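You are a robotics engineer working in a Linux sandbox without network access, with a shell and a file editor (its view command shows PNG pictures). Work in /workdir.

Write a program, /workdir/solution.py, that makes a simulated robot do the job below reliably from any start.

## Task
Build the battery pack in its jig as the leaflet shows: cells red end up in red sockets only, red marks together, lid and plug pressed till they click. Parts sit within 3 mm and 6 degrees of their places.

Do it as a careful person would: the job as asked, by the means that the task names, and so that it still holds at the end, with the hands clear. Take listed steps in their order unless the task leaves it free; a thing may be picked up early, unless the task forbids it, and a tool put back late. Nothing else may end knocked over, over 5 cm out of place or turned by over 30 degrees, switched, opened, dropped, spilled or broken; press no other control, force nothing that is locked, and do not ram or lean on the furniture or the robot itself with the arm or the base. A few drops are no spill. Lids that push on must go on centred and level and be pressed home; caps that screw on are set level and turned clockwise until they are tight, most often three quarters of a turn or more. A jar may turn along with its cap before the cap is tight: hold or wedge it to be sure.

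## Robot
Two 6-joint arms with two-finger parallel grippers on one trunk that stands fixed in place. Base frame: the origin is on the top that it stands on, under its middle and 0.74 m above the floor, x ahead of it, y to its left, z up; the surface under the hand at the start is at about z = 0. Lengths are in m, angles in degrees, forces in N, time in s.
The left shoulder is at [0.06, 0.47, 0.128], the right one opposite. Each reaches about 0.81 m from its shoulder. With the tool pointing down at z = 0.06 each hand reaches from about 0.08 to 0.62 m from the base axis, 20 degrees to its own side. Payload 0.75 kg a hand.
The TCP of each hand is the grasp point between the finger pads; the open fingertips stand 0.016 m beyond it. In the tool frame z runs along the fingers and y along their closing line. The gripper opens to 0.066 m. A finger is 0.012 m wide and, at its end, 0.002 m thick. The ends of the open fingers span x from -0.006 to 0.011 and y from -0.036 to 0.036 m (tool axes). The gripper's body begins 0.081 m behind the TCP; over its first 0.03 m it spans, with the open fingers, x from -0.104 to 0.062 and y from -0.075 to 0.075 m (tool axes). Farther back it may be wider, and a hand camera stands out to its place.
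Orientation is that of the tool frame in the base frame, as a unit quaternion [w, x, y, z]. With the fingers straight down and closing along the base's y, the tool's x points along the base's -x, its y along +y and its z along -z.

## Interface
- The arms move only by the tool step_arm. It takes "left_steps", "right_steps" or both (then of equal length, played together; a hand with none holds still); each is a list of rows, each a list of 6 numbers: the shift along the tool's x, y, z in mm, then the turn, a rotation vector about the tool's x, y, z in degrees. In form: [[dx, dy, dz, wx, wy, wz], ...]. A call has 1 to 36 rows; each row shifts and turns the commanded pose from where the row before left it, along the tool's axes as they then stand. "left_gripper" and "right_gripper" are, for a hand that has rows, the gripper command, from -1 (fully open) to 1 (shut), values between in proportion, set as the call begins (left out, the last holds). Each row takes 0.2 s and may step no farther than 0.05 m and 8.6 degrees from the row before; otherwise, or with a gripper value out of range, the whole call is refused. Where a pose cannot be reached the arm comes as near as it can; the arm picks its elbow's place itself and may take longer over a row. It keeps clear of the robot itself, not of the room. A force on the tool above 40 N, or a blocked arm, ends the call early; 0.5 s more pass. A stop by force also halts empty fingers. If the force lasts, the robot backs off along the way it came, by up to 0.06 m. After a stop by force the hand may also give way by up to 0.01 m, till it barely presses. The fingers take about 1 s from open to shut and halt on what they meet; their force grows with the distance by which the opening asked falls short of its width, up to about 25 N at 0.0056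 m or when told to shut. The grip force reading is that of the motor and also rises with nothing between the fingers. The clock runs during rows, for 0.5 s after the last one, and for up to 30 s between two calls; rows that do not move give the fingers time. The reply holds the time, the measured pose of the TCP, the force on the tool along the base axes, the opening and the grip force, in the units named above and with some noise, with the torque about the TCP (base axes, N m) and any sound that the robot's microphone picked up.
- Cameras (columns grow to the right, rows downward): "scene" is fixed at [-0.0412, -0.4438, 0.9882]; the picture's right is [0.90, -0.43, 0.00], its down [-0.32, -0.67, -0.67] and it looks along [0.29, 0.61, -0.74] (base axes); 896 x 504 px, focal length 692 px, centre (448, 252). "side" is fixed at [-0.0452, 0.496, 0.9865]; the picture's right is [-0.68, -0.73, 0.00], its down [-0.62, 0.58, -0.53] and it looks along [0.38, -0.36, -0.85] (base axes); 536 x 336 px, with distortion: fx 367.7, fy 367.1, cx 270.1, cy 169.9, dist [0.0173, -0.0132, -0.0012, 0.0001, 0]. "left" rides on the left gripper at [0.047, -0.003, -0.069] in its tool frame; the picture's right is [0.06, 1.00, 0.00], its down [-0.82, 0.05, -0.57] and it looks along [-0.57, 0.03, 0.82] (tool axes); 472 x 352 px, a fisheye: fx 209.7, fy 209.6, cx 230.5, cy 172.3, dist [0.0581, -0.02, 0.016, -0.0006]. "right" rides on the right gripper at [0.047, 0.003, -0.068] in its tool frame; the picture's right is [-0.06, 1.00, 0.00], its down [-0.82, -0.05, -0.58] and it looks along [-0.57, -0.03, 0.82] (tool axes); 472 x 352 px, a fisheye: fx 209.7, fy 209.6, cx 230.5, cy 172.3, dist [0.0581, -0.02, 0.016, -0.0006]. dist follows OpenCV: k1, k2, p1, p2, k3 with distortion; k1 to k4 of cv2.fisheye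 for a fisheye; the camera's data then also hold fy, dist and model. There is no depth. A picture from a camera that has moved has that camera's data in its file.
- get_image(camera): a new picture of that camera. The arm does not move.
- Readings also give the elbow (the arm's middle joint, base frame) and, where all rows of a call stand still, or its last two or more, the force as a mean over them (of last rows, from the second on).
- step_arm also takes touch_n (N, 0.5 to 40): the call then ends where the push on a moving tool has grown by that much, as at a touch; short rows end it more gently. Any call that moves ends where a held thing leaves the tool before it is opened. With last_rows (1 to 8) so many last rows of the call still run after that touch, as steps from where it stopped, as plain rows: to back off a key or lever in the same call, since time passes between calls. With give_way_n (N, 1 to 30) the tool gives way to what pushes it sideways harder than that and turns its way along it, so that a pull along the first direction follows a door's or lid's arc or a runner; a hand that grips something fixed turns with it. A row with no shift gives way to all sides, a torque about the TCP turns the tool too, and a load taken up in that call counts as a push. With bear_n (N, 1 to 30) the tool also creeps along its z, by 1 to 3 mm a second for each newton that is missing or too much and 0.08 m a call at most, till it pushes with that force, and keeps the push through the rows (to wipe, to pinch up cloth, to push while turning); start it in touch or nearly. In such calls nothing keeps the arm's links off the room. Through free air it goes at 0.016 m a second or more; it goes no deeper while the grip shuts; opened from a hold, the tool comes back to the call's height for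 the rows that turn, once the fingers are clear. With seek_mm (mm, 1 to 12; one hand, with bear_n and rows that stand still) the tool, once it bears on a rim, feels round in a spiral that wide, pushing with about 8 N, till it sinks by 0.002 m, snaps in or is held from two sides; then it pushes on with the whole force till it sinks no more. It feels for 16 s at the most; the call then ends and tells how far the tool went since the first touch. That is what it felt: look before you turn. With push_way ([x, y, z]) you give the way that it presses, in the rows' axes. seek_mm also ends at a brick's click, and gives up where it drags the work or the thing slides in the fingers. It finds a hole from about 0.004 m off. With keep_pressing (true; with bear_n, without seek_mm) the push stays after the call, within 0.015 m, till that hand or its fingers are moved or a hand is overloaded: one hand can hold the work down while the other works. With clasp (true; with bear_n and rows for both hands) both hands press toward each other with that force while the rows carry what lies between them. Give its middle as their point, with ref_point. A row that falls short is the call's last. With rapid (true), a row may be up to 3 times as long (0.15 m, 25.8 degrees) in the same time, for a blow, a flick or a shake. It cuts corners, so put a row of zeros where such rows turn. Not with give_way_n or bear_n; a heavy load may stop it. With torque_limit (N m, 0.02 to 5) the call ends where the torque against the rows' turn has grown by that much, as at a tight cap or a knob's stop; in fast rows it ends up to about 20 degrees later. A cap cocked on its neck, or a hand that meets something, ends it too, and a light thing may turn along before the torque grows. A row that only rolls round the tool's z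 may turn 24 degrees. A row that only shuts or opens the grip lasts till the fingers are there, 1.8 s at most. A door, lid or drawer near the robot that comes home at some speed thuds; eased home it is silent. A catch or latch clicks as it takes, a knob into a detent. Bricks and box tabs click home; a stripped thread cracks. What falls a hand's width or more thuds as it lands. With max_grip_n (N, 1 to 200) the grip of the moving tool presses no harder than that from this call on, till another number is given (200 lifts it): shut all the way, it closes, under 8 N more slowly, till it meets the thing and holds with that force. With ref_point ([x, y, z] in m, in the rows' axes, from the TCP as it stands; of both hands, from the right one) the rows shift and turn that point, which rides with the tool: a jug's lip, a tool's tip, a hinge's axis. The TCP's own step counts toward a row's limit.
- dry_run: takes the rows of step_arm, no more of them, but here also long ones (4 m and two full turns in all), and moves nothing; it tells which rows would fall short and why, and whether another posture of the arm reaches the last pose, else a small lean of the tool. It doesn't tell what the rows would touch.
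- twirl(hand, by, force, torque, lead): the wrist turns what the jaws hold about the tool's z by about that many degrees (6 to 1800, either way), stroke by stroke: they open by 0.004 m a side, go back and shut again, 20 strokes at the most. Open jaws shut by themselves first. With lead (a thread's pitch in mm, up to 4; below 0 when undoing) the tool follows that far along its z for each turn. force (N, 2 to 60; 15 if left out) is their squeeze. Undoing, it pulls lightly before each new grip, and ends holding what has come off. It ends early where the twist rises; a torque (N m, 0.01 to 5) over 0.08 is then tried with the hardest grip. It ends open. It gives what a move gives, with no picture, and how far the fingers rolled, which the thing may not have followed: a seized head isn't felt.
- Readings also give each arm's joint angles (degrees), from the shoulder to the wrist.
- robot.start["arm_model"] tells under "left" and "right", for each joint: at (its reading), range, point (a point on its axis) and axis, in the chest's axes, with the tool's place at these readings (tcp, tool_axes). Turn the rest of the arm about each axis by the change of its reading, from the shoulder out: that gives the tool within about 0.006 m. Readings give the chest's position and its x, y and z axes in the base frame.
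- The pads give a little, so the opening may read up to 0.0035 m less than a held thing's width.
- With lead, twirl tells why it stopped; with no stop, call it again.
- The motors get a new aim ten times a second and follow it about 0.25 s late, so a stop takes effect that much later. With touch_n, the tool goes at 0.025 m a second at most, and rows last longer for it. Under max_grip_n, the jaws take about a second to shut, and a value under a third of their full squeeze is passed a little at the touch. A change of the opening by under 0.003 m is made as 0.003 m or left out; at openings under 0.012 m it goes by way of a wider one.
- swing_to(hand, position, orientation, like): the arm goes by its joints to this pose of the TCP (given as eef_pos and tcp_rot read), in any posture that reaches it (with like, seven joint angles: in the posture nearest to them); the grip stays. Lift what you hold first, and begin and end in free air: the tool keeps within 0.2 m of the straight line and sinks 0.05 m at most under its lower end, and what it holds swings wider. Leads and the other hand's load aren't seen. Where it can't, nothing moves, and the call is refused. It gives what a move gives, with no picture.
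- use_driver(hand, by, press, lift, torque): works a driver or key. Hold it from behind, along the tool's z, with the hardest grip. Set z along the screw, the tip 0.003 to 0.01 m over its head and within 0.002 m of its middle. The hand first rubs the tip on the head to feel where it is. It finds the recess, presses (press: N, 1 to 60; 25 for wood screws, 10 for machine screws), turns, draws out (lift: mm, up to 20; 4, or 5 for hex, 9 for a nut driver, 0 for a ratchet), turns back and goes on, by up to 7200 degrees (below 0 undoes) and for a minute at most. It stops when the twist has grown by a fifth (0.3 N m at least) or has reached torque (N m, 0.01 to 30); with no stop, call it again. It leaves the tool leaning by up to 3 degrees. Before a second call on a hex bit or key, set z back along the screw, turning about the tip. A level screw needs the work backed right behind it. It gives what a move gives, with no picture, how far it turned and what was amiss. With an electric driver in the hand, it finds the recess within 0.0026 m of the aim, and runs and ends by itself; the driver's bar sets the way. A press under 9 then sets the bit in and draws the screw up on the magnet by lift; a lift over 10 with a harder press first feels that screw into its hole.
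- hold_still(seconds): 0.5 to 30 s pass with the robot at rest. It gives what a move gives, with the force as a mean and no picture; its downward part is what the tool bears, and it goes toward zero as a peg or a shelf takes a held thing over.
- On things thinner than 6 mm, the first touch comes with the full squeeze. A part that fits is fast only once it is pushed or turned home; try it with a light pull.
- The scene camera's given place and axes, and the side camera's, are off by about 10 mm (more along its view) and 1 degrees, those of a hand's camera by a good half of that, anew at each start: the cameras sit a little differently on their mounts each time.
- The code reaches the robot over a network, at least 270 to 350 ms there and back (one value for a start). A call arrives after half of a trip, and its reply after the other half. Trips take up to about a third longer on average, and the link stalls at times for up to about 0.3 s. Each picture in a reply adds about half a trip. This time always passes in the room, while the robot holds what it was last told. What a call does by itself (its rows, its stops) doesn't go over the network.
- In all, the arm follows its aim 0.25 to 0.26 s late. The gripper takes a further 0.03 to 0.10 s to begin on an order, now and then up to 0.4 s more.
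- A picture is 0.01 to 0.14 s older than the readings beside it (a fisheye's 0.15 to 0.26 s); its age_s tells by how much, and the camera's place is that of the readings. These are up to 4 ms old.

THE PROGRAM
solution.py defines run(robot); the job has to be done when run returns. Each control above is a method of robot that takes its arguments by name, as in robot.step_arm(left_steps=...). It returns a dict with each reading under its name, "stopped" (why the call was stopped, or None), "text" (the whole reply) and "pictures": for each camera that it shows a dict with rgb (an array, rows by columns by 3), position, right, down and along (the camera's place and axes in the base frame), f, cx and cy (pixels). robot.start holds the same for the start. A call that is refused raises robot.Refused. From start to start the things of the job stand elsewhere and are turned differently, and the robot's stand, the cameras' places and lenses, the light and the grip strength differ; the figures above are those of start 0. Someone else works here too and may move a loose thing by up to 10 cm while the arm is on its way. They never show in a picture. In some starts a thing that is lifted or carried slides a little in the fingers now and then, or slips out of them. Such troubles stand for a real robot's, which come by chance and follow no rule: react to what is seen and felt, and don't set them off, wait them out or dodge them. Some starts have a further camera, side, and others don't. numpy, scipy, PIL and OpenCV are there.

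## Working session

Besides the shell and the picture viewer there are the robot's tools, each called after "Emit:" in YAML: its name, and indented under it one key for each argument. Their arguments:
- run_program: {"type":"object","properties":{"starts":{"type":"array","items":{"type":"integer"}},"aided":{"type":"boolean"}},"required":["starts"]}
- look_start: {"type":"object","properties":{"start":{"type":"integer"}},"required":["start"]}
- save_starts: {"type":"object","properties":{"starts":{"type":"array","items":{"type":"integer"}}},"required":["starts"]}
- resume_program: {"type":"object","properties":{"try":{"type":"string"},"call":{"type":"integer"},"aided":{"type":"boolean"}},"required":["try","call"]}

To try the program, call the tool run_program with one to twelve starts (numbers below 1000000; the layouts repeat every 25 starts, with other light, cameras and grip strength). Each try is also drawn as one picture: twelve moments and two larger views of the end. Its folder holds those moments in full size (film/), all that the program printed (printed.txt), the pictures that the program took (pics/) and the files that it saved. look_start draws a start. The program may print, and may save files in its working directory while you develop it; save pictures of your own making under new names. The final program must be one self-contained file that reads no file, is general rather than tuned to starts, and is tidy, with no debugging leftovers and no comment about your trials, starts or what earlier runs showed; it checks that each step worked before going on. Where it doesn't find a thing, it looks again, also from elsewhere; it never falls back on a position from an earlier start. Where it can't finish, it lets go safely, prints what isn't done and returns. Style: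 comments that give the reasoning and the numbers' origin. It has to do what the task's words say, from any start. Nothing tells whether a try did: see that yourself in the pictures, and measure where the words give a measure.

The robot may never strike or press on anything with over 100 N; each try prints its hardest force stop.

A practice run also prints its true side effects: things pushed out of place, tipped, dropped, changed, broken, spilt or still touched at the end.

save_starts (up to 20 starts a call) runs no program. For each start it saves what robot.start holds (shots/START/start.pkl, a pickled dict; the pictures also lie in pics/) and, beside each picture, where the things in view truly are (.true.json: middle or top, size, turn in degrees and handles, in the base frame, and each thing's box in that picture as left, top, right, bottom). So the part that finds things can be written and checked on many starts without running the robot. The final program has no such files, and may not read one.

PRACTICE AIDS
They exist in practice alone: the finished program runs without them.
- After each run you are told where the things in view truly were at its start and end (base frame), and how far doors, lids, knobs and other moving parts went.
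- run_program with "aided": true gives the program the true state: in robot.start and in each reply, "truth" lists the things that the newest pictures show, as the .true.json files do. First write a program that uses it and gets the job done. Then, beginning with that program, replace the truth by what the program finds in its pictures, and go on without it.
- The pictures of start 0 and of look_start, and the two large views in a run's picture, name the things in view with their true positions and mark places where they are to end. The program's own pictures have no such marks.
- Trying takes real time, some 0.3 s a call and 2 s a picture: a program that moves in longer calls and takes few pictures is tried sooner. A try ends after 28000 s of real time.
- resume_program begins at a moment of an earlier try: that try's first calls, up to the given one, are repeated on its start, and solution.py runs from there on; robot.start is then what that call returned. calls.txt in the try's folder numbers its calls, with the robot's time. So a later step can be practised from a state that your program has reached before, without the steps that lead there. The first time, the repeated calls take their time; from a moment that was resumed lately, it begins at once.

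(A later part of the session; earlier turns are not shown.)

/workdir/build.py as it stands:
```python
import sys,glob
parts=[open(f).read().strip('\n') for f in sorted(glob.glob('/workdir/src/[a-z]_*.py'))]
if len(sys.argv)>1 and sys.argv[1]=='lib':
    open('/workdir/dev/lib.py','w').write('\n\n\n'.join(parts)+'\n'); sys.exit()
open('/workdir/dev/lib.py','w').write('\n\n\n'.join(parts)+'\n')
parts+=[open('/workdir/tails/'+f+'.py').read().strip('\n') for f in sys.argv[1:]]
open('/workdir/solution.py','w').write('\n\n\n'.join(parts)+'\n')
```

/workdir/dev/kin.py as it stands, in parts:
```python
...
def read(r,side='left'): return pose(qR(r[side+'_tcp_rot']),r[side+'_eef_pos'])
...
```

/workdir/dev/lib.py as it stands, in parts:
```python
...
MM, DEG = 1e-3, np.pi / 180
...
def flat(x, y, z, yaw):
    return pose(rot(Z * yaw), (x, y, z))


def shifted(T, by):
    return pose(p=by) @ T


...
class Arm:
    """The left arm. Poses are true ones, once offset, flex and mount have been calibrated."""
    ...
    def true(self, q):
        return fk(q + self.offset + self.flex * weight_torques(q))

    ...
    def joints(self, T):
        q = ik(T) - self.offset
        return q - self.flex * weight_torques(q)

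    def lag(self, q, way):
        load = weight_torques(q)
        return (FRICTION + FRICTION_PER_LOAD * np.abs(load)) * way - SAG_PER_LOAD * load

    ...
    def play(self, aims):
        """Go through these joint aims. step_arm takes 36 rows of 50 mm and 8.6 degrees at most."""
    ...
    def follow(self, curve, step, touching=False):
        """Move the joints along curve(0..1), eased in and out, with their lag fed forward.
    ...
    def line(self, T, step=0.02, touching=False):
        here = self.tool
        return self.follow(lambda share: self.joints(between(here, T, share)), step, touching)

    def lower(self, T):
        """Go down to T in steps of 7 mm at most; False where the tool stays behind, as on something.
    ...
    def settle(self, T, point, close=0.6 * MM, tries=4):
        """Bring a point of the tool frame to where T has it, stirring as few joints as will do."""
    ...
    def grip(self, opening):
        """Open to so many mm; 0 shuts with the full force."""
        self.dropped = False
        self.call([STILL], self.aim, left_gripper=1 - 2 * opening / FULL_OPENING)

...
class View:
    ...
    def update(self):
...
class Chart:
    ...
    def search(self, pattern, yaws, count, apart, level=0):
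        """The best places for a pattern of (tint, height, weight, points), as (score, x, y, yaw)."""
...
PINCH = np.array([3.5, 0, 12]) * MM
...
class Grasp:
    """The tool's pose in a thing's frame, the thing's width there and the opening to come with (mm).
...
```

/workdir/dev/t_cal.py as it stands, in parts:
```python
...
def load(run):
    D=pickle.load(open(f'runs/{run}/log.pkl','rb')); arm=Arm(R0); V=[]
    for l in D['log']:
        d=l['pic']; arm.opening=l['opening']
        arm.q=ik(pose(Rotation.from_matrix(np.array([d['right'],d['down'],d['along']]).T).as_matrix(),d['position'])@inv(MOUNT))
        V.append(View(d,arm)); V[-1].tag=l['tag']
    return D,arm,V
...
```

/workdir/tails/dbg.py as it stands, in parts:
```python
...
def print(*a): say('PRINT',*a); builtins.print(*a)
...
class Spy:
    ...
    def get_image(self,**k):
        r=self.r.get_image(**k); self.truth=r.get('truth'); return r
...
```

```bash
cd /workdir && sed -n '/STEP lid/,/STEP plug/p' runs/031_start74/log.txt | grep -v "^   fit" | cut -c1-260; python dev/summ.py 031 | sed -E 's/~\+[0-9]+s//g' | cut -c1-500; ls shots/0 shots/0/pics; python - <<'E'
import json,glob
f=sorted(glob.glob('/workdir/shots/0/**/*side*.true.json',recursive=True))[0]
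d=json.load(open(f)); d=d if isinstance(d,list) else d.get('things',d)
for t in d:
    if any(k in t['name'] for k in ('pack b','casing','lid','plug','jig')): print(t)
E
```

```text
STEP lid t 907.4
 SURVEY pic 131 jig [362 208   8]; pack [361 208  52]; cell stand [291 396  12]; plug stand [460 429   9]; lid [268  27  10]; plug [482 360   9]; leaflet [667 126 128]
 PICK lid [268.2  26.9  10.2] firm 58.8 66 tilt 0 cost 0.4 q [-65.  35.  80.   0.  66.  40.]
  line [-0.8 -0.2  9.8  0.2 -0.1 -0.1] -> [-0.3  0.3  2.7 -0.1  0.2 -0.1] F [1.2, -1.7, 3.0]
  line [-0.3  0.3  2.7 -0.1  0.2 -0.1] -> [ 0.6 -0.1  1.8 -0.4 -0.1  0.1] F [0.1, -0.2, 13.1]
 INSPECT True 1.3 [-0.   0.3  0.6] pic 139
 PRESS False 1018.5
 INSPECT True 1.1 [ 0.5 -0.6  0.4] pic 141
 PRESS False 1052.4
 INSPECT True 1.5 [ 0.6 -0.6  0.8] pic 143
  call t1076.9 {} stopped in row 2 (left hand): the force on the tool passed its limit at 48 N (the readings are from after the  ['stops so far: 1, the hardest at 48 N'] open 0.0262 F [-2.2, 1.4, 4.1] 
  call t1080.0 {}  ['stops so far: 1, the hardest at 48 N'] open 0.0259 F [-0.7, -0.6, -3.0] 
  call t1081.5 {'left_gripper': -1.0}  ['stops so far: 1, the hardest at 48 N'] open 0.0659 F [-0.2, 0.0, -3.5] 
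 PRESS False 1081.5
  call t1083.2 {}  ['stops so far: 1, the hardest at 48 N'] open 0.0659 F [-4.6, 4.2, -4.1] 
  call t1087.7 {}  ['stops so far: 1, the hardest at 48 N'] open 0.0659 F [-2.9, 1.8, -0.6] 
 INSPECT True 0.9 [ 0.7 -0.6  0.5] pic 145
STEP plug t 1087.7
start71 BUILT base:4s[DROP +7s [rise, travel]]! c4:1 c6:1[DROP +2s [pick]]! plug:1s(Fpl) pack in the jig:0 t 1109.7 cpu 50
start72 BUILT c4:1 c5:1 casing:1(Fca) plug:1s(Fpl)! pack in the jig:0 t 980.2 cpu 33
start73 BUILT c1:1 c2:4 casing:4 pack in the jig:0 t 926.2 cpu 33
start74 FAILED pre:0(Fpl) c1:1 c2:1 c4:1 c5:1 c6:1[DROP +3s [pick]]! casing:1(Fca)[DROP +3s [pick]]! lid:1ppp pack in the jig:0<the click of the lid.> t 1205.5 cpu 44
start75 BUILT base:1<the base is not where it was>! c1:1 c5:1 lid:1(Fli) plug:1s pack in the jig:0 t 989.0 cpu 35
start76 BUILT base:2 c2:1[DROP +5s [rise, travel]]![odd pack cell [0.446, 0.294, 0.011] tilt 90] c5:1(Fce) lid:2(Fli) plug:1s<the fingers did not close on the pl>!(Fpl) pack in the jig:0 t 1141.6 cpu 44
start77 BUILT c5:1 casing:1(Fca)<a finger met something beside the c>!(Fca) lid:1P plug:1s pack in the jig:0 t 1001.8 cpu 38
start78 BUILT base:2 c1:1 c3:1 c4:1 lid:1<the lid is not where it was>!(Fli) plug:1s(Fpl) pack in the jig:0 t 992.9 cpu 37
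shots/0:
pics
start.pkl

shots/0/pics:
000_left.json
000_left.png
000_left.true.json
000_right.json
000_right.png
000_right.true.json
000_scene.json
000_scene.png
000_scene.true.json
000_side.json
000_side.png
000_side.true.json
{'name': 'pack base', 'centre': [0.215, 0.142, 0.043], 'size': [0.108, 0.059, 0.086], 'yaw': 91.0, 'tilt': 0, 'foot_top_z': [0.0, 0.086], 'box': [278, 198, 318, 240]}
{'name': 'pack casing', 'centre': [0.44, 0.064, 0.035], 'size': [0.108, 0.059, 0.07], 'yaw': -172.0, 'tilt': 0, 'foot_top_z': [0.0, 0.07], 'box': [246, 132, 286, 173]}
{'name': 'contact lid', 'centre': [0.487, -0.027, 0.01], 'size': [0.108, 0.059, 0.02], 'yaw': 11.0, 'tilt': 0, 'foot_top_z': [0.0, 0.02], 'box': [259, 119, 295, 148]}
{'name': 'safety plug', 'centre': [0.449, 0.504, 0.007], 'size': [0.022, 0.014, 0.03], 'yaw': 15.0, 'tilt': 90, 'foot_top_z': [0.0, 0.014], 'box': [140, 242, 152, 251]}
```

```bash
cd /workdir && sed -n '/STEP casing/,$p' runs/031_start74/log.txt | grep -v "^   fit" | grep -v "odd\|stops so far.*\] open" | cut -c1-220; grep -n "heard" runs/031_start74/log.txt | cut -c1-250; python - <<'E'
import pickle
L=pickle.load(open('/workdir/runs/031_start74/log.pkl','rb'))
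for i in (122,131,137,139,141,143,145,len(L['pics'])-1):
    p=L['pics'][i]; print(i,p['t'],[(t['name'][-6:],t['centre'],t['tilt'],t['yaw']) for t in p['truth'] if t['name'] in('contact lid','pack casing','pack base')], [t['centre'][2] for t in p['truth'] if t['name']=='pack cell'])
E
```

```text
STEP casing t 703.8
 SURVEY pic 97 jig [362 208   8]; pack [361 209  52]; cell stand [291 396  12]; plug stand [460 429   9]; casing [472  40  36]; lid [268  27  10]; plug [482 360   9]; leaflet [667 126 128]
 PICK casing [472.4  40.4  36.3] FETCH 3.2 19 tilt 20 cost 7.3 q [-43.  37.  66.   6.  58. -17.]
 SETDOWN casing [379.8  61.   36. ]
 PICK casing [379.8  61.   36. ] firm 59.2 66 tilt 0 cost 0.3 q [-52.  37.  65.   0.  77.  38.]
 DROP casing +3s ['pick'] at [380.1  60.9  69.5]
  call t800.8 {} stopped in row 8 (left hand): the held thing left the tool; the commanded pose is now the measured one  open 0.0 F [2.3, -4.0, 1.9] 
PRINT casing: the held thing left the tool
 INSPECT False inf None pic 105
 SURVEY pic 114 jig [362 208   8]; pack [361 209  52]; cell stand [291 396  12]; plug stand [460 429   9]; casing [384  62  37]; lid [268  27  10]; plug [483 360   9]; leaflet [667 126 128]
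 PICK casing [383.6  61.6  37. ] firm 59.2 66 tilt 0 cost 0.3 q [-52.  38.  64.   0.  78.  38.]
  line [ 0.1 -0.3 24.8 -0.2  0.2  0.3] -> [-0.5  0.2 14.6  0.1  0.1  0. ] F [1.0, 0.1, 2.3]
  line [-0.5  0.2 14.6  0.1  0.1  0. ] -> [-0.4  0.   0.7 -0.1 -0.   0.1] F [-0.1, -0.8, 13.6]
 INSPECT True 1.4 [-0.1 -0.   1.2] pic 122
STEP lid t 907.4
 SURVEY pic 131 jig [362 208   8]; pack [361 208  52]; cell stand [291 396  12]; plug stand [460 429   9]; lid [268  27  10]; plug [482 360   9]; leaflet [667 126 128]
 PICK lid [268.2  26.9  10.2] firm 58.8 66 tilt 0 cost 0.4 q [-65.  35.  80.   0.  66.  40.]
  line [-0.8 -0.2  9.8  0.2 -0.1 -0.1] -> [-0.3  0.3  2.7 -0.1  0.2 -0.1] F [1.2, -1.7, 3.0]
  line [-0.3  0.3  2.7 -0.1  0.2 -0.1] -> [ 0.6 -0.1  1.8 -0.4 -0.1  0.1] F [0.1, -0.2, 13.1]
 INSPECT True 1.3 [-0.   0.3  0.6] pic 139
 PRESS False 1018.5
 INSPECT True 1.1 [ 0.5 -0.6  0.4] pic 141
 PRESS False 1052.4
 INSPECT True 1.5 [ 0.6 -0.6  0.8] pic 143
 PRESS False 1081.5
 INSPECT True 0.9 [ 0.7 -0.6  0.5] pic 145
STEP plug t 1087.7
 SURVEY pic 154 jig [362 208   8]; pack [362 207  58]; cell stand [291 396  12]; plug stand [460 429   9]; plug [483 360   9]; leaflet [667 126 128]
 PICK plug [482.6 360.1   9.1] firm 21.9 40 tilt 30 cost 3.0 q [ -5.  43.  70. -17.  92. -32.]
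  line [-0.3 -0.8 10.7 -1.3  0.9  0.1] -> [ 0.5 -0.   6.  -0.4 -0.5  0.3] F [-2.1, 2.0, 8.3]
 INSPECT True 1.6 [-0.9  0.8  1.4] pic 162
STEP pack in the jig t 1192.3
 INSPECT True 1.2 [ 1.3 -0.7  0.6] pic 164
PRINT Not done: the click of the lid.
END t 1205.5 cpu 44
361:  call t1174.6 {'bear_n': 18, 'seek_mm': 2} stopped in row 3 (left hand): it sank and bears again, or is held from two sides; the commanded pose is now th ['the left tool went since the first touch: [-0.0008, 0.0, -0.0063]', 'heard: snap', 'stops
122 907.4 [('k base', [0.36, 0.216, 0.051], 0, -90.0), ('casing', [0.36, 0.216, 0.051], 0, 90.0), ('ct lid', [0.27, 0.033, 0.01], 0, -104.0)] [0.051, 0.051, 0.051, 0.051, 0.051, 0.051]
131 935.4 [('k base', [0.36, 0.216, 0.051], 0, -90.0), ('casing', [0.36, 0.216, 0.051], 0, 90.0), ('ct lid', [0.27, 0.033, 0.01], 0, -104.0)] [0.051, 0.051, 0.051, 0.051, 0.051, 0.051]
137 979.8 [('k base', [0.36, 0.215, 0.051], 0, -90.0), ('casing', [0.36, 0.215, 0.051], 0, 90.0), ('ct lid', [0.36, 0.215, 0.097], 0, -90.0)] [0.051, 0.051, 0.051, 0.051, 0.051, 0.051]
139 992.0 [('k base', [0.36, 0.215, 0.051], 0, -90.0), ('casing', [0.36, 0.215, 0.051], 0, 90.0), ('ct lid', [0.36, 0.215, 0.097], 0, -90.0)] [0.051, 0.051, 0.051, 0.051, 0.051, 0.051]
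141 1024.6 [('k base', [0.36, 0.215, 0.051], 0, -90.0), ('casing', [0.36, 0.215, 0.051], 0, 90.0), ('ct lid', [0.36, 0.215, 0.097], 0, -90.0)] [0.051, 0.051, 0.051, 0.051, 0.051, 0.051]
143 1058.6 [('k base', [0.36, 0.215, 0.051], 0, -90.0), ('casing', [0.36, 0.215, 0.051], 0, 90.0), ('ct lid', [0.36, 0.215, 0.097], 0, -90.0)] [0.051, 0.051, 0.051, 0.051, 0.051, 0.051]
145 1087.7 [('k base', [0.36, 0.215, 0.051], 0, -90.0), ('casing', [0.36, 0.215, 0.051], 0, 90.0), ('ct lid', [0.36, 0.215, 0.097], 0, -90.0)] [0.051, 0.051, 0.051, 0.051, 0.051, 0.051]
164 1201.8 [('k base', [0.36, 0.215, 0.051], 0, -90.0), ('casing', [0.361, 0.215, 0.051], 0, 90.0), ('ct lid', [0.36, 0.215, 0.097], 0, -90.0)] [0.051, 0.051, 0.051, 0.051, 0.051, 0.051]
```

```bash
cd /workdir && awk '$2>972 && $2<994' runs/031_start74/calls.txt | tr '\n' ';'; ls tails; python - <<'E'
import pickle,numpy as np
L=pickle.load(open('/workdir/runs/031_start74/log.pkl','rb'))
pickle.dump(dict(cal=L['cal'],things=L['things']),open('/tmp/cal74.pkl','wb'))
E
cat > tails/liftlid.py <<'E'
import pickle
def run(robot):
    D=pickle.load(open('/tmp/cal74.pkl','rb'))
    r=robot.hold_still(seconds=0.5); robot.start.update(r)
    arm=Arm(robot); arm.mount,arm.offset,arm.flex=D['cal']
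    P=dict(D['things'])['pack']; lid=P@flat(0,0,.078,0)
    def truth():
        r=robot.get_image(camera='left'); print([(t['name'],t['centre'],t['tilt']) for t in r['truth'] if t['name'] in('contact lid','pack casing','pack base')], r['text'][:300])
    goal=lid@Grasp((0,0,7),0).T
    a,b=arm.q,arm.joints(shifted(goal,Z*.04))
    arm.follow(lambda s:a+(b-a)*s,.03); arm.settle(shifted(goal,Z*.04),PINCH); arm.lower(goal); arm.grip(0); print(arm.opening); truth()
    arm.line(shifted(arm.tool,Z*.008),.004,touching=True); print(arm.reply['text']); truth()
E
python build.py liftlid
```

```text
589 972.3 s step_arm;590 973.6 s step_arm;591 974.9 s step_arm;592 976.1 s step_arm;593 978.3 s step_arm;594 979.8 s step_arm;595 980.1 s get_image;596 981.9 s step_arm;597 984.2 s step_arm;598 985.5 s step_arm;599 987.6 s step_arm;600 987.9 s get_image;601 992.0 s step_arm;602 992.4 s get_image;collect.py
creep.py
dbg.py
drop.py
f1.py
f2.py
f3.py
ins1.py
settle.py
stops.py
```

Emit:
resume_program:
  try: "031_start74"
  call: 602
  aided: true

```text
start 74: the program ran to its end; ended at 1016 s after 15 calls; force stops 0; side effects: cp lid is still touched; picture: runs/032_start74/film.png
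truly, at the start (base frame, m): pack base middle [0.142, 0.211, 0.043], turned 10.0 degrees; pack cell middle [0.243, 0.243, 0.035], turned -171.0 degrees; pack cell middle [0.232, 0.419, 0.04], turned -82.0 degrees; pack cell middle [0.284, 0.426, 0.04], turned -82.0 degrees; pack cell middle [0.29, 0.378, 0.04], turned -82.0 degrees; pack cell middle [0.496, 0.284, 0.035], turned -45.0 degrees; pack cell middle [0.336, 0.433, 0.04], turned -82.0 degrees; pack casing middle [0.474, 0.049, 0.035], turned 63.0 degrees; contact lid middle [0.27, 0.033, 0.01], turned -104.0 degrees; safety plug middle [0.472, 0.412, 0.011], turned 119.0 degrees; speed controller middle [0.275, -0.14, 0.005], turned -82.0 degrees; flight controller middle [0.355, -0.14, 0.005], turned -104.0 degrees; flight camera middle [0.425, -0.141, 0.013], turned -78.0 degrees; cell stand middle [0.287, 0.402, 0.011], turned -82.0 degrees; plug stand middle [0.456, 0.437, 0.007], turned -62.0 degrees; click-in battery middle [0.515, -0.17, 0.015], turned -95.0 degrees
truly, at the end (base frame, m): pack base middle [0.36, 0.215, 0.057], turned -90.0 degrees; pack cell middle [0.348, 0.241, 0.057], turned 144.0 degrees; pack cell middle [0.347, 0.215, 0.057], turned -123.0 degrees; pack cell middle [0.348, 0.19, 0.057], turned -111.0 degrees; pack cell middle [0.371, 0.191, 0.057], turned -10.0 degrees; pack cell middle [0.371, 0.216, 0.057], turned -12.0 degrees; pack cell middle [0.372, 0.241, 0.057], turned -114.0 degrees; pack casing middle [0.36, 0.215, 0.057], turned 90.0 degrees; contact lid middle [0.36, 0.215, 0.102], turned -90.0 degrees; safety plug middle [0.479, 0.369, 0.007], turned 121.0 degrees; cell stand middle [0.287, 0.402, 0.011], turned -82.0 degrees; motor arm middle [0.315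, -0.273, 0.018], turned -93.0 degrees; plug stand middle [0.455, 0.437, 0.007], turned -62.0 degrees; motor arm middle [0.252, -0.273, 0.018], turned -88.0 degrees; motor arm middle [0.387, -0.273, 0.018], turned -89.0 degrees; leaflet middle [0.659, 0.134, 0.133], turned -92.0 degrees
0.0579
[('pack base', [0.361, 0.215, 0.051], 0), ('pack casing', [0.361, 0.215, 0.051], 0), ('contact lid', [0.361, 0.215, 0.097], 0)] taken
time: 1015.4
left_eef_pos: [0.3641, 0.2126, 0.1085]
left_tcp_rot: [-0.018, 0.708, 0.706, 0.019]
left_ft_force: [-0.4, 0.0, -10.2]
left_ft_torque: [-0.18, -0.28, -0.08]
left_opening: 0.0579
left_gripper_force: 33.2
left_joint angles: [41.4, 12.3, 0.0, 97.2, -2.5, 72.4, -48.1]
left_elbow: [0.1519, 0.389, 0.4079]
right_eef_pos: [0.3179, -0.4232, 0.238]
right_tcp_rot: [-0.006, -0.002, 1.0, 0.001]
right_ft_force: [-0.6, 0.0, 0.4]
right_ft_torque: [0.0, -0.01, -0.01]
right_opening: 0.0659
right_gripper_force: 0.0
right_joint angles: [10.1, -17.9, 0.0, 106.7, 0.2, 91.9, 9.9]
right_elbow: [0.0253, -0.4758, 0.4322]
left joints allow a turn about the tool's z of: [120.0, -220.0]
chest position: [0.0002, 0.0001, 0.128]
chest axes: [[1.0, 0.0, -0.0001], [0.0, 1.0, 0.0], [0.0001, 0.0, 1.0]]
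[('pack base', [0.36, 0.215, 0.057], 1), ('pack casing', [0.36, 0.215, 0.057], 1), ('contact lid', [0.36, 0.215, 0.102], 1)] taken
```

```bash
cd /workdir && for f in runs/02[1-9]_*/log.txt runs/031_*/log.txt; do s=$(sed -n '/STEP lid/,/STEP plug/p' $f); [ -z "$s" ] && continue; echo "$(echo $f | cut -c6-16) snaps $(echo "$s" | grep -c 'snap') $(echo "$s" | grep 'snap' | sed -E 's/.*call t[0-9.]+ (\{[^}]*\}).*F (\[[^]]*\]).*/\1 \2/' | tr '\n' ' ') P: $(echo "$s" | grep PRESS | awk '{print $2}' | tr '\n' ' ') last: $(echo "$s" | grep '^  line' | tail -1 | sed -E 's/.*-> //')"; done | cut -c1-170
```

```text
021_start12 snaps 1 {} [-1.3, 2.2, 14.9]  P: True  last: [ 0.4 -0.6  0.5 -0.6 -0.7 -0.1] F [0.2, 0.3, 9.5]
021_start16 snaps 1 {'bear_n': 9, 'seek_mm': 3} [0.1, -0.5, 3.7]  P:  last: [ 1.  -1.1  9.2 -0.4 -0.5 -0.1] F [-1.9, 0.4, 16.0]
021_start22 snaps 1 {'left_gripper': -1.0} [2.1, -0.3, 0.2]  P:  last: [ 0.3  0.   1.1 -0.  -0.1  0.1] F [-1.5, 0.3, 14.4]
021_start23 snaps 1 {} [-2.7, 2.0, 18.5]  P: True  last: [ 0.3 -0.5  1.4 -0.1 -0.6  0.5] F [-0.9, 0.3, 12.3]
021_start24 snaps 1 {} [0.4, 0.6, 19.4]  P: True  last: [ 0.4 -0.7  1.7 -0.3 -0.2 -0.1] F [0.3, -0.3, 12.3]
022_start13 snaps 1 {} [-2.3, 1.4, 17.5]  P: True  last: [ 0.   0.2  0.1 -0.3 -0.1 -0.4] F [1.6, -3.0, 12.2]
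023_start26 snaps 1 {'left_gripper': -1.0} [1.4, -1.6, 1.1]  P:  last: [ 0.8 -0.7  0.6 -0.2 -0.4  0.2] F [-0.6, 0.2, 13.3]
023_start30 snaps 1 {'left_gripper': -1.0} [0.0, -1.3, 0.3]  P:  last: [ 0.9 -0.1  1.  -0.5 -0.5  0.3] F [0.2, 0.6, 15.0]
023_start38 snaps 1 {} [-2.7, 2.4, 19.4]  P: True  last: [ 0.3  0.2  1.1  0.2 -0.2  0.1] F [0.6, -1.8, 11.6]
023_start47 snaps 1 {} [-3.9, 4.3, 21.0]  P: True  last: [ 0.9 -0.4  1.   0.2 -0.6  0.2] F [-0.6, 1.0, 13.3]
024_start26 snaps 1 {} [-1.8, 2.2, 19.3]  P: True  last: [ 0.  -0.9  0.9 -0.5  0.  -0.1] F [-0.5, -0.2, 10.9]
024_start41 snaps 1 {} [-0.6, 1.0, 14.6]  P: True  last: [ 0.4 -0.1  1.1 -0.1 -0.4  0. ] F [-1.6, 0.1, 11.9]
024_start43 snaps 1 {} [-0.6, 2.2, 16.4]  P: True  last: [ 0.5  0.1  0.9 -0.5  0.3 -0.2] F [-0.4, 0.3, 12.2]
024_start45 snaps 1 {'bear_n': 9, 'seek_mm': 4} [-2.2, 1.5, 1.7]  P:  last: [-0.3 -0.3  2.1 -0.  -0.  -0.1] F [-0.2, -0.1, 15.0]
025_start42 snaps 1 {'left_gripper': -1.0} [-0.2, 0.4, 2.7]  P:  last: [ 0.3 -0.3  0.7 -0.2 -0.4  0.1] F [1.0, 0.2, 11.9]
025_start46 snaps 1 {'left_gripper': -1.0} [1.5, -1.4, 1.7]  P:  last: [ 0.4  0.1  1.1 -0.1 -0.2  0.1] F [-2.4, -0.7, 14.6]
026_start50 snaps 1 {} [-1.4, 1.1, 16.4]  P: True  last: [-0.1 -0.4  1.4 -0.3  0.   0.3] F [0.8, -0.7, 13.6]
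026_start51 snaps 1 {} [0.7, 0.7, 14.0]  P:  last: [ 0.3 -0.   1.1 -0.4 -0.1  0. ] F [0.7, 0.7, 14.0]
026_start52 snaps 1 {'left_gripper': -1.0} [-1.7, 0.8, -0.5]  P:  last: [ 0.2 -0.3  0.7 -0.1 -0.   0.3] F [0.1, -0.3, 11.6]
026_start53 snaps 1 {'left_gripper': -1.0} [0.6, 0.0, -0.5]  P:  last: [ 0.2 -0.2  1.  -0.1 -0.3  0. ] F [1.4, -2.1, 10.9]
026_start54 snaps 1 {} [1.9, -1.0, 15.4]  P:  last: [ 0.2 -0.1  1.1 -0.2 -0.9  0.3] F [1.9, -1.0, 15.4]
026_start55 snaps 1 {} [-0.9, 0.1, 14.8]  P: True  last: [ 0.6  0.2  1.  -0.3 -0.2  0.1] F [-0.3, -1.4, 12.8]
026_start56 snaps 1 {'left_gripper': -1.0} [0.5, -0.8, 3.3]  P:  last: [ 0.7  0.4  1.1 -0.1 -0.1 -0.2] F [1.0, -0.2, 10.6]
026_start57 snaps 1 {} [-2.8, 1.5, 16.8]  P: True  last: [ 0.4 -0.6  0.8  0.  -0.2  0.3] F [1.8, 0.0, 11.5]
027_start58 snaps 1 {} [-1.9, 1.9, 16.6]  P: True  last: [-0.2  0.2  0.4 -0.1 -0.1 -0.6] F [1.5, -1.2, 12.1]
027_start59 snaps 1 {'bear_n': 9, 'seek_mm': 4} [-1.2, 2.5, 0.6]  P:  last: [ 0.6 -0.1  2.2 -0.  -0.1 -0. ] F [-1.2, 1.6, 15.2]
027_start60 snaps 1 {'left_gripper': -1.0} [1.3, -0.1, 2.3]  P:  last: [ 0.3  0.6  0.6 -0.   0.1  0.2] F [0.1, -1.3, 12.6]
027_start61 snaps 1 {'left_gripper': -1.0} [1.7, -0.9, 2.9]  P:  last: [-0.2 -0.5  1.9  0.  -0.3 -0.1] F [0.2, 1.1, 15.2]
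027_start62 snaps 1 {} [-1.4, 0.5, 15.6]  P: True  last: [ 0.4 -0.4  1.  -0.2 -0.2  0.2] F [0.7, 0.4, 9.9]
027_start63 snaps 1 {} [-2.0, 0.9, 15.9]  P: True  last: [ 0.1  0.9  0.7  0.1 -0.3  0.3] F [2.0, -3.6, 13.5]
027_start64 snaps 1 {} [-3.7, 3.8, 21.9]  P: True  last: [ 0.6 -0.5  1.1 -0.1 -0.2 -0.2] F [-1.0, 0.9, 15.9]
027_start65 snaps 1 {} [-1.9, 1.9, 15.4]  P: True  last: [ 0.1 -0.3  1.5 -0.1 -0.1 -0.3] F [-1.0, 1.8, 11.9]
028_start48 snaps 1 {} [-2.5, 2.6, 19.6]  P: True  last: [ 0.7 -0.5  1.2 -0.1 -0.1  0.2] F [-1.0, 1.2, 14.3]
028_start67 snaps 1 {} [-2.0, 2.1, 21.5]  P: True  last: [ 0.8 -0.1  0.2 -0.  -0.5  0.8] F [1.9, 0.8, 13.2]
028_start68 snaps 1 {} [1.7, -1.8, 11.6]  P:  last: [ 0.   0.2  0.4 -0.9 -0.2 -0.2] F [1.7, -1.8, 11.6]
029_start49 snaps 1 {'bear_n': 9, 'seek_mm': 4} [0.0, 0.4, 2.6]  P:  last: [ 0.2 -0.1  2.  -0.4 -0.5  0.1] F [0.0, -0.6, 11.4]
029_start66 snaps 1 {'left_gripper': -1.0} [0.8, -0.8, 2.6]  P:  last: [-0.   1.5  1.   0.  -0.4  0.3] F [-1.0, 1.2, 10.0]
029_start69 snaps 1 {} [-2.7, 2.3, 20.3]  P: True  last: [ 0.4 -0.7  1.4 -0.4 -0.3  0.2] F [-0.4, 0.2, 11.1]
029_start70 snaps 1 {} [-0.7, 1.4, 17.3]  P: True  last: [-0.4  0.8  1.6 -0.  -0.1  0.1] F [1.0, -1.3, 13.3]
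031_start71 snaps 1 {} [1.6, -1.4, 14.5]  P:  last: [-0.5  0.4  0.6 -0.4 -0.  -0.3] F [1.6, -1.4, 14.5]
031_start72 snaps 1 {'left_gripper': -1.0} [1.8, -1.7, 0.3]  P:  last: [ 0.9 -0.5  1.2 -0.2 -0.2  0.3] F [-0.4, -0.9, 10.1]
031_start73 snaps 1 {'left_gripper': -1.0} [-0.8, 0.0, 2.5]  P:  last: [ 0.5 -1.9  1.1 -1.  -0.1 -0. ] F [0.5, -1.3, 13.2]
031_start74 snaps 0  P: False False False  last: [ 0.6 -0.1  1.8 -0.4 -0.1  0.1] F [0.1, -0.2, 13.1]
031_start75 snaps 1 {'left_gripper': -1.0} [-1.2, 1.3, -0.3]  P:  last: [-0.1  0.1  1.1 -0.2 -0.3 -0.1] F [0.7, 0.1, 14.5]
031_start76 snaps 1 {'left_gripper': -1.0} [0.2, -1.0, 2.7]  P:  last: [ 0.2  0.1  1.5 -0.1 -0.1 -0.2] F [0.0, 0.9, 14.4]
031_start77 snaps 1 {} [-2.4, 1.5, 19.0]  P: True  last: [ 0.1  0.   1.4  0.1 -0.6 -0.1] F [1.7, -0.1, 9.6]
031_start78 snaps 1 {'left_gripper': -1.0} [-1.0, 1.3, -0.3]  P:  last: [ 0.4 -0.5  1.5 -0.5 -0.4 -0. ] F [0.8, 0.6, 14.1]
```

View /workdir/start0/pics/000_scene.png

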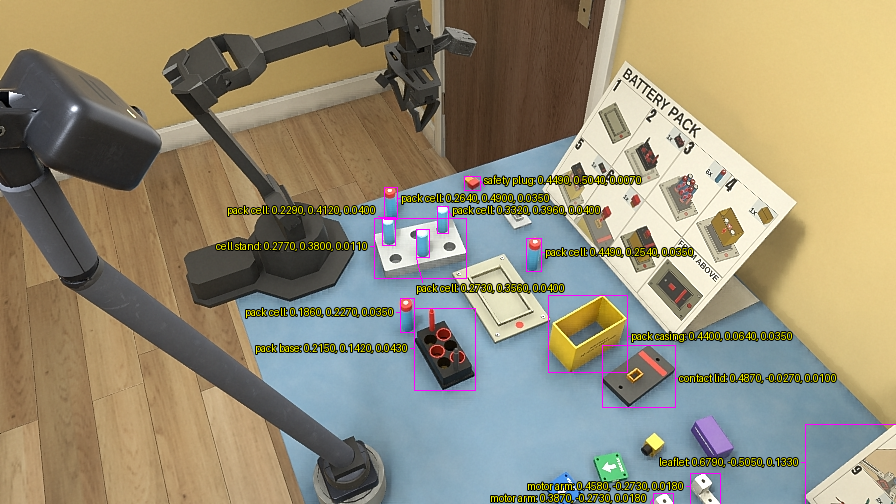

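View /workdir/runs/031_start75/film.png

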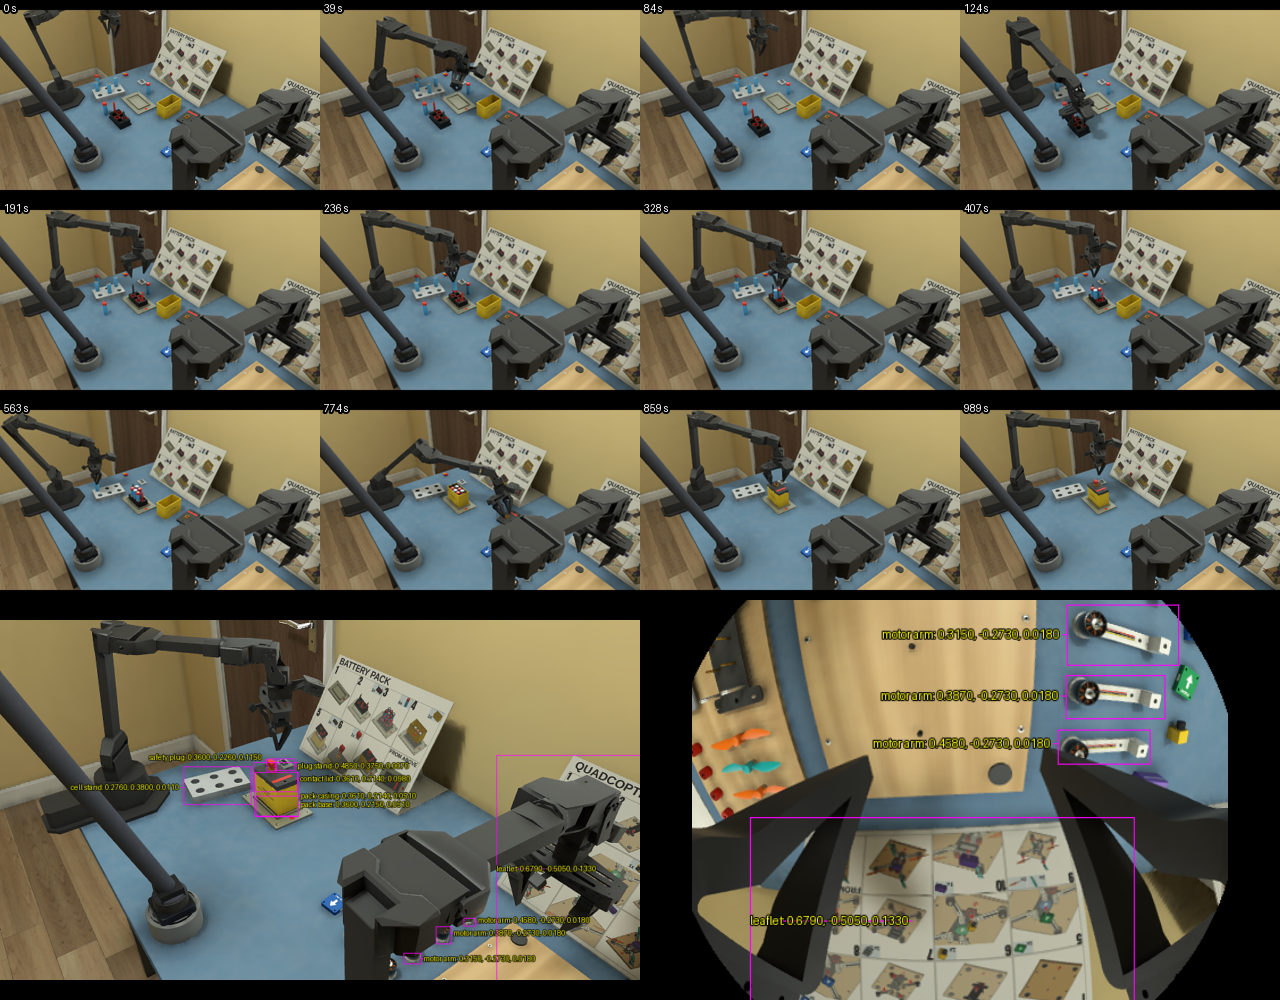

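```bash
cd /workdir && sed -n '/STEP lid/,/STEP plug/p' runs/031_start75/log.txt | grep -v "^   fit" | cut -c1-200; python - <<'E'
import pickle,numpy as np,re
L=pickle.load(open('/workdir/runs/031_start75/log.pkl','rb'))
pickle.dump(dict(cal=L['cal'],things=L['things']),open('/tmp/cal75.pkl','wb'))
for i,p in enumerate(L['pics']):
    t=[(t['centre'],t['tilt'],t['foot_top_z']) for t in p['truth'] if t['name']=='contact lid']
    if t and t[0][0][2]>.09 and t[0][0][2]<.105 and p['t']<900: print(i,p['t'],t)
E
awk '$2>850 && $2<875' runs/031_start75/calls.txt | tr '\n' ';'
```

```text
STEP lid t 723.3
 SURVEY pic 108 jig [361 212   8]; pack [362 212  52]; cell stand [278 378  12]; plug stand [487 372   7]; lid [487 -31  10]; plug [451 503   8]; leaflet [679 212 128]
 PICK lid [487.  -30.5   9.7] FETCH 22.7 39 tilt 30 cost 9.6 q [-45.  51.  51. -20.  54.  42.]
 SETDOWN lid [358.2  39.8  10.7]
 PICK lid [358.2  39.8  10.7] firm 58.8 66 tilt 0 cost 0.5 q [-55.  41.  68.   0.  71. -55.]
  line [-0.3  0.1  9.4  0.2 -0.  -0. ] -> [-0.5  0.   2.   0.1 -0.  -0. ] F [-0.6, 0.6, 4.2]
  line [-0.5  0.   2.   0.1 -0.  -0. ] -> [-0.1  0.1  1.1 -0.2 -0.3 -0.1] F [0.7, 0.1, 14.5]
  call t856.6 {'left_gripper': -1.0}  ['heard: snap'] open 0.066 F [-1.2, 1.3, -0.3] 
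 INSPECT True 1.5 [-0.1  0.3  1. ] pic 120
STEP plug t 865.8
118 853.6 [([0.36, 0.214, 0.097], 0, [0.087, 0.108])]
119 861.0 [([0.36, 0.214, 0.098], 0, [0.088, 0.108])]
120 865.8 [([0.36, 0.214, 0.098], 0, [0.088, 0.108])]
121 870.3 [([0.36, 0.214, 0.098], 0, [0.088, 0.108])]
122 873.1 [([0.36, 0.214, 0.098], 0, [0.088, 0.108])]
123 876.0 [([0.36, 0.214, 0.098], 0, [0.088, 0.108])]
124 879.2 [([0.36, 0.214, 0.098], 0, [0.088, 0.108])]
125 882.1 [([0.36, 0.214, 0.098], 0, [0.088, 0.108])]
126 885.3 [([0.36, 0.214, 0.098], 0, [0.088, 0.108])]
127 888.4 [([0.36, 0.214, 0.098], 0, [0.088, 0.108])]
128 891.2 [([0.36, 0.214, 0.098], 0, [0.088, 0.108])]
129 894.3 [([0.36, 0.214, 0.098], 0, [0.088, 0.108])]
499 852.1 s step_arm;500 853.6 s step_arm;501 854.0 s get_image;502 856.6 s step_arm;503 858.9 s step_arm;504 861.0 s step_arm;505 861.5 s get_image;506 865.8 s step_arm;507 866.2 s get_image;508 870.3 s step_arm;509 870.6 s get_image;510 873.1 s step_arm;511 873.5 s get_image;
```

```bash
cd /workdir && cat > tails/liftlid.py <<'E'
import pickle
def run(robot):
    D=pickle.load(open('/tmp/cal75.pkl','rb'))
    r=robot.hold_still(seconds=0.5); robot.start.update(r)
    arm=Arm(robot); arm.mount,arm.offset,arm.flex=D['cal']
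    P=dict(D['things'])['pack']; lid=P@flat(0,0,.078,0)
    def truth(tag):
        r=robot.get_image(camera='left'); print(tag,arm.clicked,arm.reply['left_ft_force'],[(t['name'][-4:],t['centre'][2],t['foot_top_z']) for t in r['truth'] if t['name'] in('contact lid','pack base')])
    goal=lid@Grasp((0,0,7),0).T
    a,b=arm.q,arm.joints(shifted(goal,Z*.04))
    arm.follow(lambda s:a+(b-a)*s,.03); arm.settle(shifted(goal,Z*.04),PINCH); arm.lower(goal); arm.grip(0); truth('gripped')
    arm.line(shifted(arm.tool,Z*.007),.004,touching=True); truth('lifted')
    arm.line(shifted(arm.tool,-Z*.006),.004,touching=True); arm.grip(66); truth('back')
    arm.line(shifted(goal,Z*.03)); arm.grip(26)
    touch=lid@Grasp((0,0,16.5),0).T
    arm.line(shifted(touch, Z * 0.008))
    for depth in range(2, 27, 4):
        aim = arm.joints(shifted(touch, -Z * depth * MM))
        arm.play([aim + arm.lag(aim, arm.way) + arm.bias] * 3); truth(f'press{depth}')
    arm.line(shifted(touch, Z * 0.03), 0.004, touching=True); truth('after')
E
python build.py liftlid
```

```text
(no output)
```

Emit:
resume_program:
  try: "031_start75"
  call: 507
  aided: true

```text
start 75: the program ran to its end; ended at 916 s after 36 calls; force stops 3, the hardest at 44 N; side effects: none; picture: runs/033_start75/film.png
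truly, at the start (base frame, m): pack base middle [0.215, 0.142, 0.043], turned 91.0 degrees; pack cell middle [0.186, 0.227, 0.035], turned -143.0 degrees; pack cell middle [0.229, 0.412, 0.04], turned -99.0 degrees; pack cell middle [0.264, 0.49, 0.035], turned 26.0 degrees; pack cell middle [0.273, 0.356, 0.04], turned -99.0 degrees; pack cell middle [0.449, 0.254, 0.035], turned -2.0 degrees; pack cell middle [0.332, 0.396, 0.04], turned -99.0 degrees; pack casing middle [0.44, 0.064, 0.035], turned -172.0 degrees; contact lid middle [0.487, -0.027, 0.01], turned 11.0 degrees; safety plug middle [0.449, 0.504, 0.007], turned 15.0 degrees; motor arm middle [0.387, -0.273, 0.018], turned -89.0 degrees; motor arm middle [0.458, -0.273, 0.018], turned -86.0 degrees; motor arm middle [0.315, -0.273, 0.018], turned -93.0 degrees; leaflet middle [0.679, -0.505, 0.133], turned -90.0 degrees; motor arm middle [0.252, -0.273, 0.018], turned -88.0 degrees; cell stand middle [0.277, 0.38, 0.011], turned -99.0 degrees
truly, at the end (base frame, m): pack base middle [0.361, 0.214, 0.051], turned -90.0 degrees; pack cell middle [0.348, 0.24, 0.051], turned -169.0 degrees; pack cell middle [0.372, 0.19, 0.051], turned -32.0 degrees; pack cell middle [0.348, 0.19, 0.051], turned -48.0 degrees; pack cell middle [0.348, 0.214, 0.051], turned -115.0 degrees; pack cell middle [0.372, 0.214, 0.051], turned 34.0 degrees; pack cell middle [0.372, 0.239, 0.051], turned -124.0 degrees; pack casing middle [0.361, 0.214, 0.051], turned 90.0 degrees; contact lid middle [0.361, 0.214, 0.098], turned -90.0 degrees; safety plug middle [0.449, 0.504, 0.007], turned 15.0 degrees; cell stand middle [0.276, 0.38, 0.011], turned -99.0 degrees; plug stand middle [0.485, 0.375, 0.007], turned -90.0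 degrees; motor arm middle [0.387, -0.273, 0.018], turned -89.0 degrees; motor arm middle [0.458, -0.273, 0.018], turned -86.0 degrees; motor arm middle [0.315, -0.273, 0.018], turned -93.0 degrees; leaflet middle [0.679, -0.505, 0.133], turned -90.0 degrees
gripped False [-2.8, 2.7, 4.5] [('base', 0.051, [0.008, 0.094]), (' lid', 0.098, [0.088, 0.108])]
lifted False [-1.0, 0.4, -10.4] [('base', 0.054, [0.011, 0.098]), (' lid', 0.101, [0.09, 0.111])]
back False [-1.3, 1.4, -0.3] [('base', 0.051, [0.008, 0.094]), (' lid', 0.098, [0.088, 0.108])]
press2 False [-0.5, -0.2, 14.9] [('base', 0.051, [0.008, 0.094]), (' lid', 0.098, [0.088, 0.108])]
press6 False [-0.8, 1.3, 19.9] [('base', 0.051, [0.008, 0.094]), (' lid', 0.098, [0.088, 0.108])]
press10 False [-3.2, 3.8, 26.1] [('base', 0.051, [0.008, 0.094]), (' lid', 0.098, [0.088, 0.108])]
press14 False [-4.0, 4.6, 33.3] [('base', 0.051, [0.008, 0.094]), (' lid', 0.098, [0.088, 0.108])]
press18 False [-2.3, 0.8, 3.6] [('base', 0.051, [0.008, 0.095]), (' lid', 0.098, [0.088, 0.108])]
press22 False [1.9, -2.0, -0.3] [('base', 0.051, [0.008, 0.094]), (' lid', 0.098, [0.088, 0.108])]
press26 False [-1.3, 1.3, 3.6] [('base', 0.051, [0.008, 0.094]), (' lid', 0.098, [0.088, 0.108])]
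after False [0.9, -0.4, -3.9] [('base', 0.051, [0.008, 0.094]), (' lid', 0.098, [0.088, 0.108])]
```

```bash
cd /workdir && cat > dev/lidh.py <<'E'
import glob,pickle,sys,re,numpy as np
for d in sorted(sum((glob.glob(f'runs/{r}_*') for r in sys.argv[1:]),[])):
    try: L=pickle.load(open(d+'/log.pkl','rb'))
    except Exception: continue
    txt=open(d+'/log.txt').read()
    if 'STEP plug' not in txt: continue
    s=txt[txt.index('STEP lid'):txt.index('STEP plug')]
    how='press' if 'PRESS' in s else 'open' if re.search(r"gripper.*snap",s) else 'seek' if re.search(r"seek_mm.*snap",s) else 'line'
    seq={'contact lid':[],'safety plug':[]}
    for p in L['pics']:
        for t in p.get('truth') or []:
            if t['name'] in seq and abs(t['centre'][1]-.22)<.012 and t['centre'][2]<(.1 if 'lid' in t['name'] else .118) and t['centre'][2]>.09:
                v=f"{t['foot_top_z'][0]*1e3:.0f}/{t['centre'][2]*1e3:.0f}/{t['foot_top_z'][1]*1e3:.0f}"
                if v not in seq[t['name']][-1:]: seq[t['name']].append(v)
    print(d[5:],how,' '.join(seq['contact lid']),'|',' '.join(seq['safety plug']))
    del L
E
python dev/lidh.py 026 027 029 031 | sort -k2,2
```

```text
026_start51 line 86/96/106 87/97/107 86/97/107 87/97/107 | 98/113/129 98/114/129
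026_start54 line 86/96/107 87/97/107 86/96/107 87/97/107 | 98/113/129
031_start71 line 86/96/107 87/97/107 86/97/107 87/97/107 | 98/113/129 98/113/128
026_start52 open 87/97/108 88/98/108 | 99/114/130
026_start53 open 87/97/108 88/98/108 | 99/114/130
026_start56 open 87/97/108 88/98/108 | 99/115/130
027_start60 open 87/97/108 88/98/108 | 99/114/130
027_start61 open 87/97/108 87/97/107 86/97/107 87/97/107 | 98/113/129
029_start66 open 87/97/108 88/98/108 | 101/116/131 100/116/131
031_start72 open 87/97/108 88/98/108 | 99/114/130
031_start73 open 86/97/108 88/98/108 | 99/115/130
031_start75 open 87/97/108 88/98/108 | 99/115/130
031_start76 open 87/97/108 88/98/108 | 99/115/131
031_start78 open 87/97/107 88/98/108 | 99/114/130
026_start50 press 87/97/108 88/98/108 87/97/107 86/97/107 87/97/107 | 98/114/129 98/113/129
026_start55 press 86/97/108 88/98/108 87/97/107 86/97/107 87/97/107 | 98/113/128
026_start57 press 87/97/108 88/98/108 87/97/107 86/96/107 87/97/107 | 98/113/128 98/113/129
027_start58 press 87/97/108 88/98/108 87/97/107 86/97/107 87/97/107 | 98/113/128
027_start62 press 87/98/108 88/98/108 87/97/107 86/96/107 87/97/107 | 98/113/129
027_start63 press 86/97/108 88/98/108 87/97/107 | 98/113/129
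027_start64 press 87/97/108 88/98/108 87/97/107 86/97/107 87/97/107 | 98/113/128
027_start65 press 87/97/108 88/98/108 87/97/107 86/96/107 87/97/107 | 98/113/129
029_start69 press 87/97/108 88/98/108 87/97/107 86/97/107 87/97/107 | 98/113/129
029_start70 press 87/97/108 88/98/108 87/97/107 86/96/107 87/97/107 | 98/113/128
031_start74 press 86/97/107 87/97/107 86/97/107 87/97/107 | 98/113/129
031_start77 press 87/97/108 88/98/108 87/97/107 86/96/107 87/97/107 | 98/113/128
027_start59 seek 86/97/107 87/97/107 86/96/107 87/97/107 | 98/113/129
029_start49 seek 86/97/107 87/97/107 86/97/108 87/97/107 | 98/114/129 98/113/129
```

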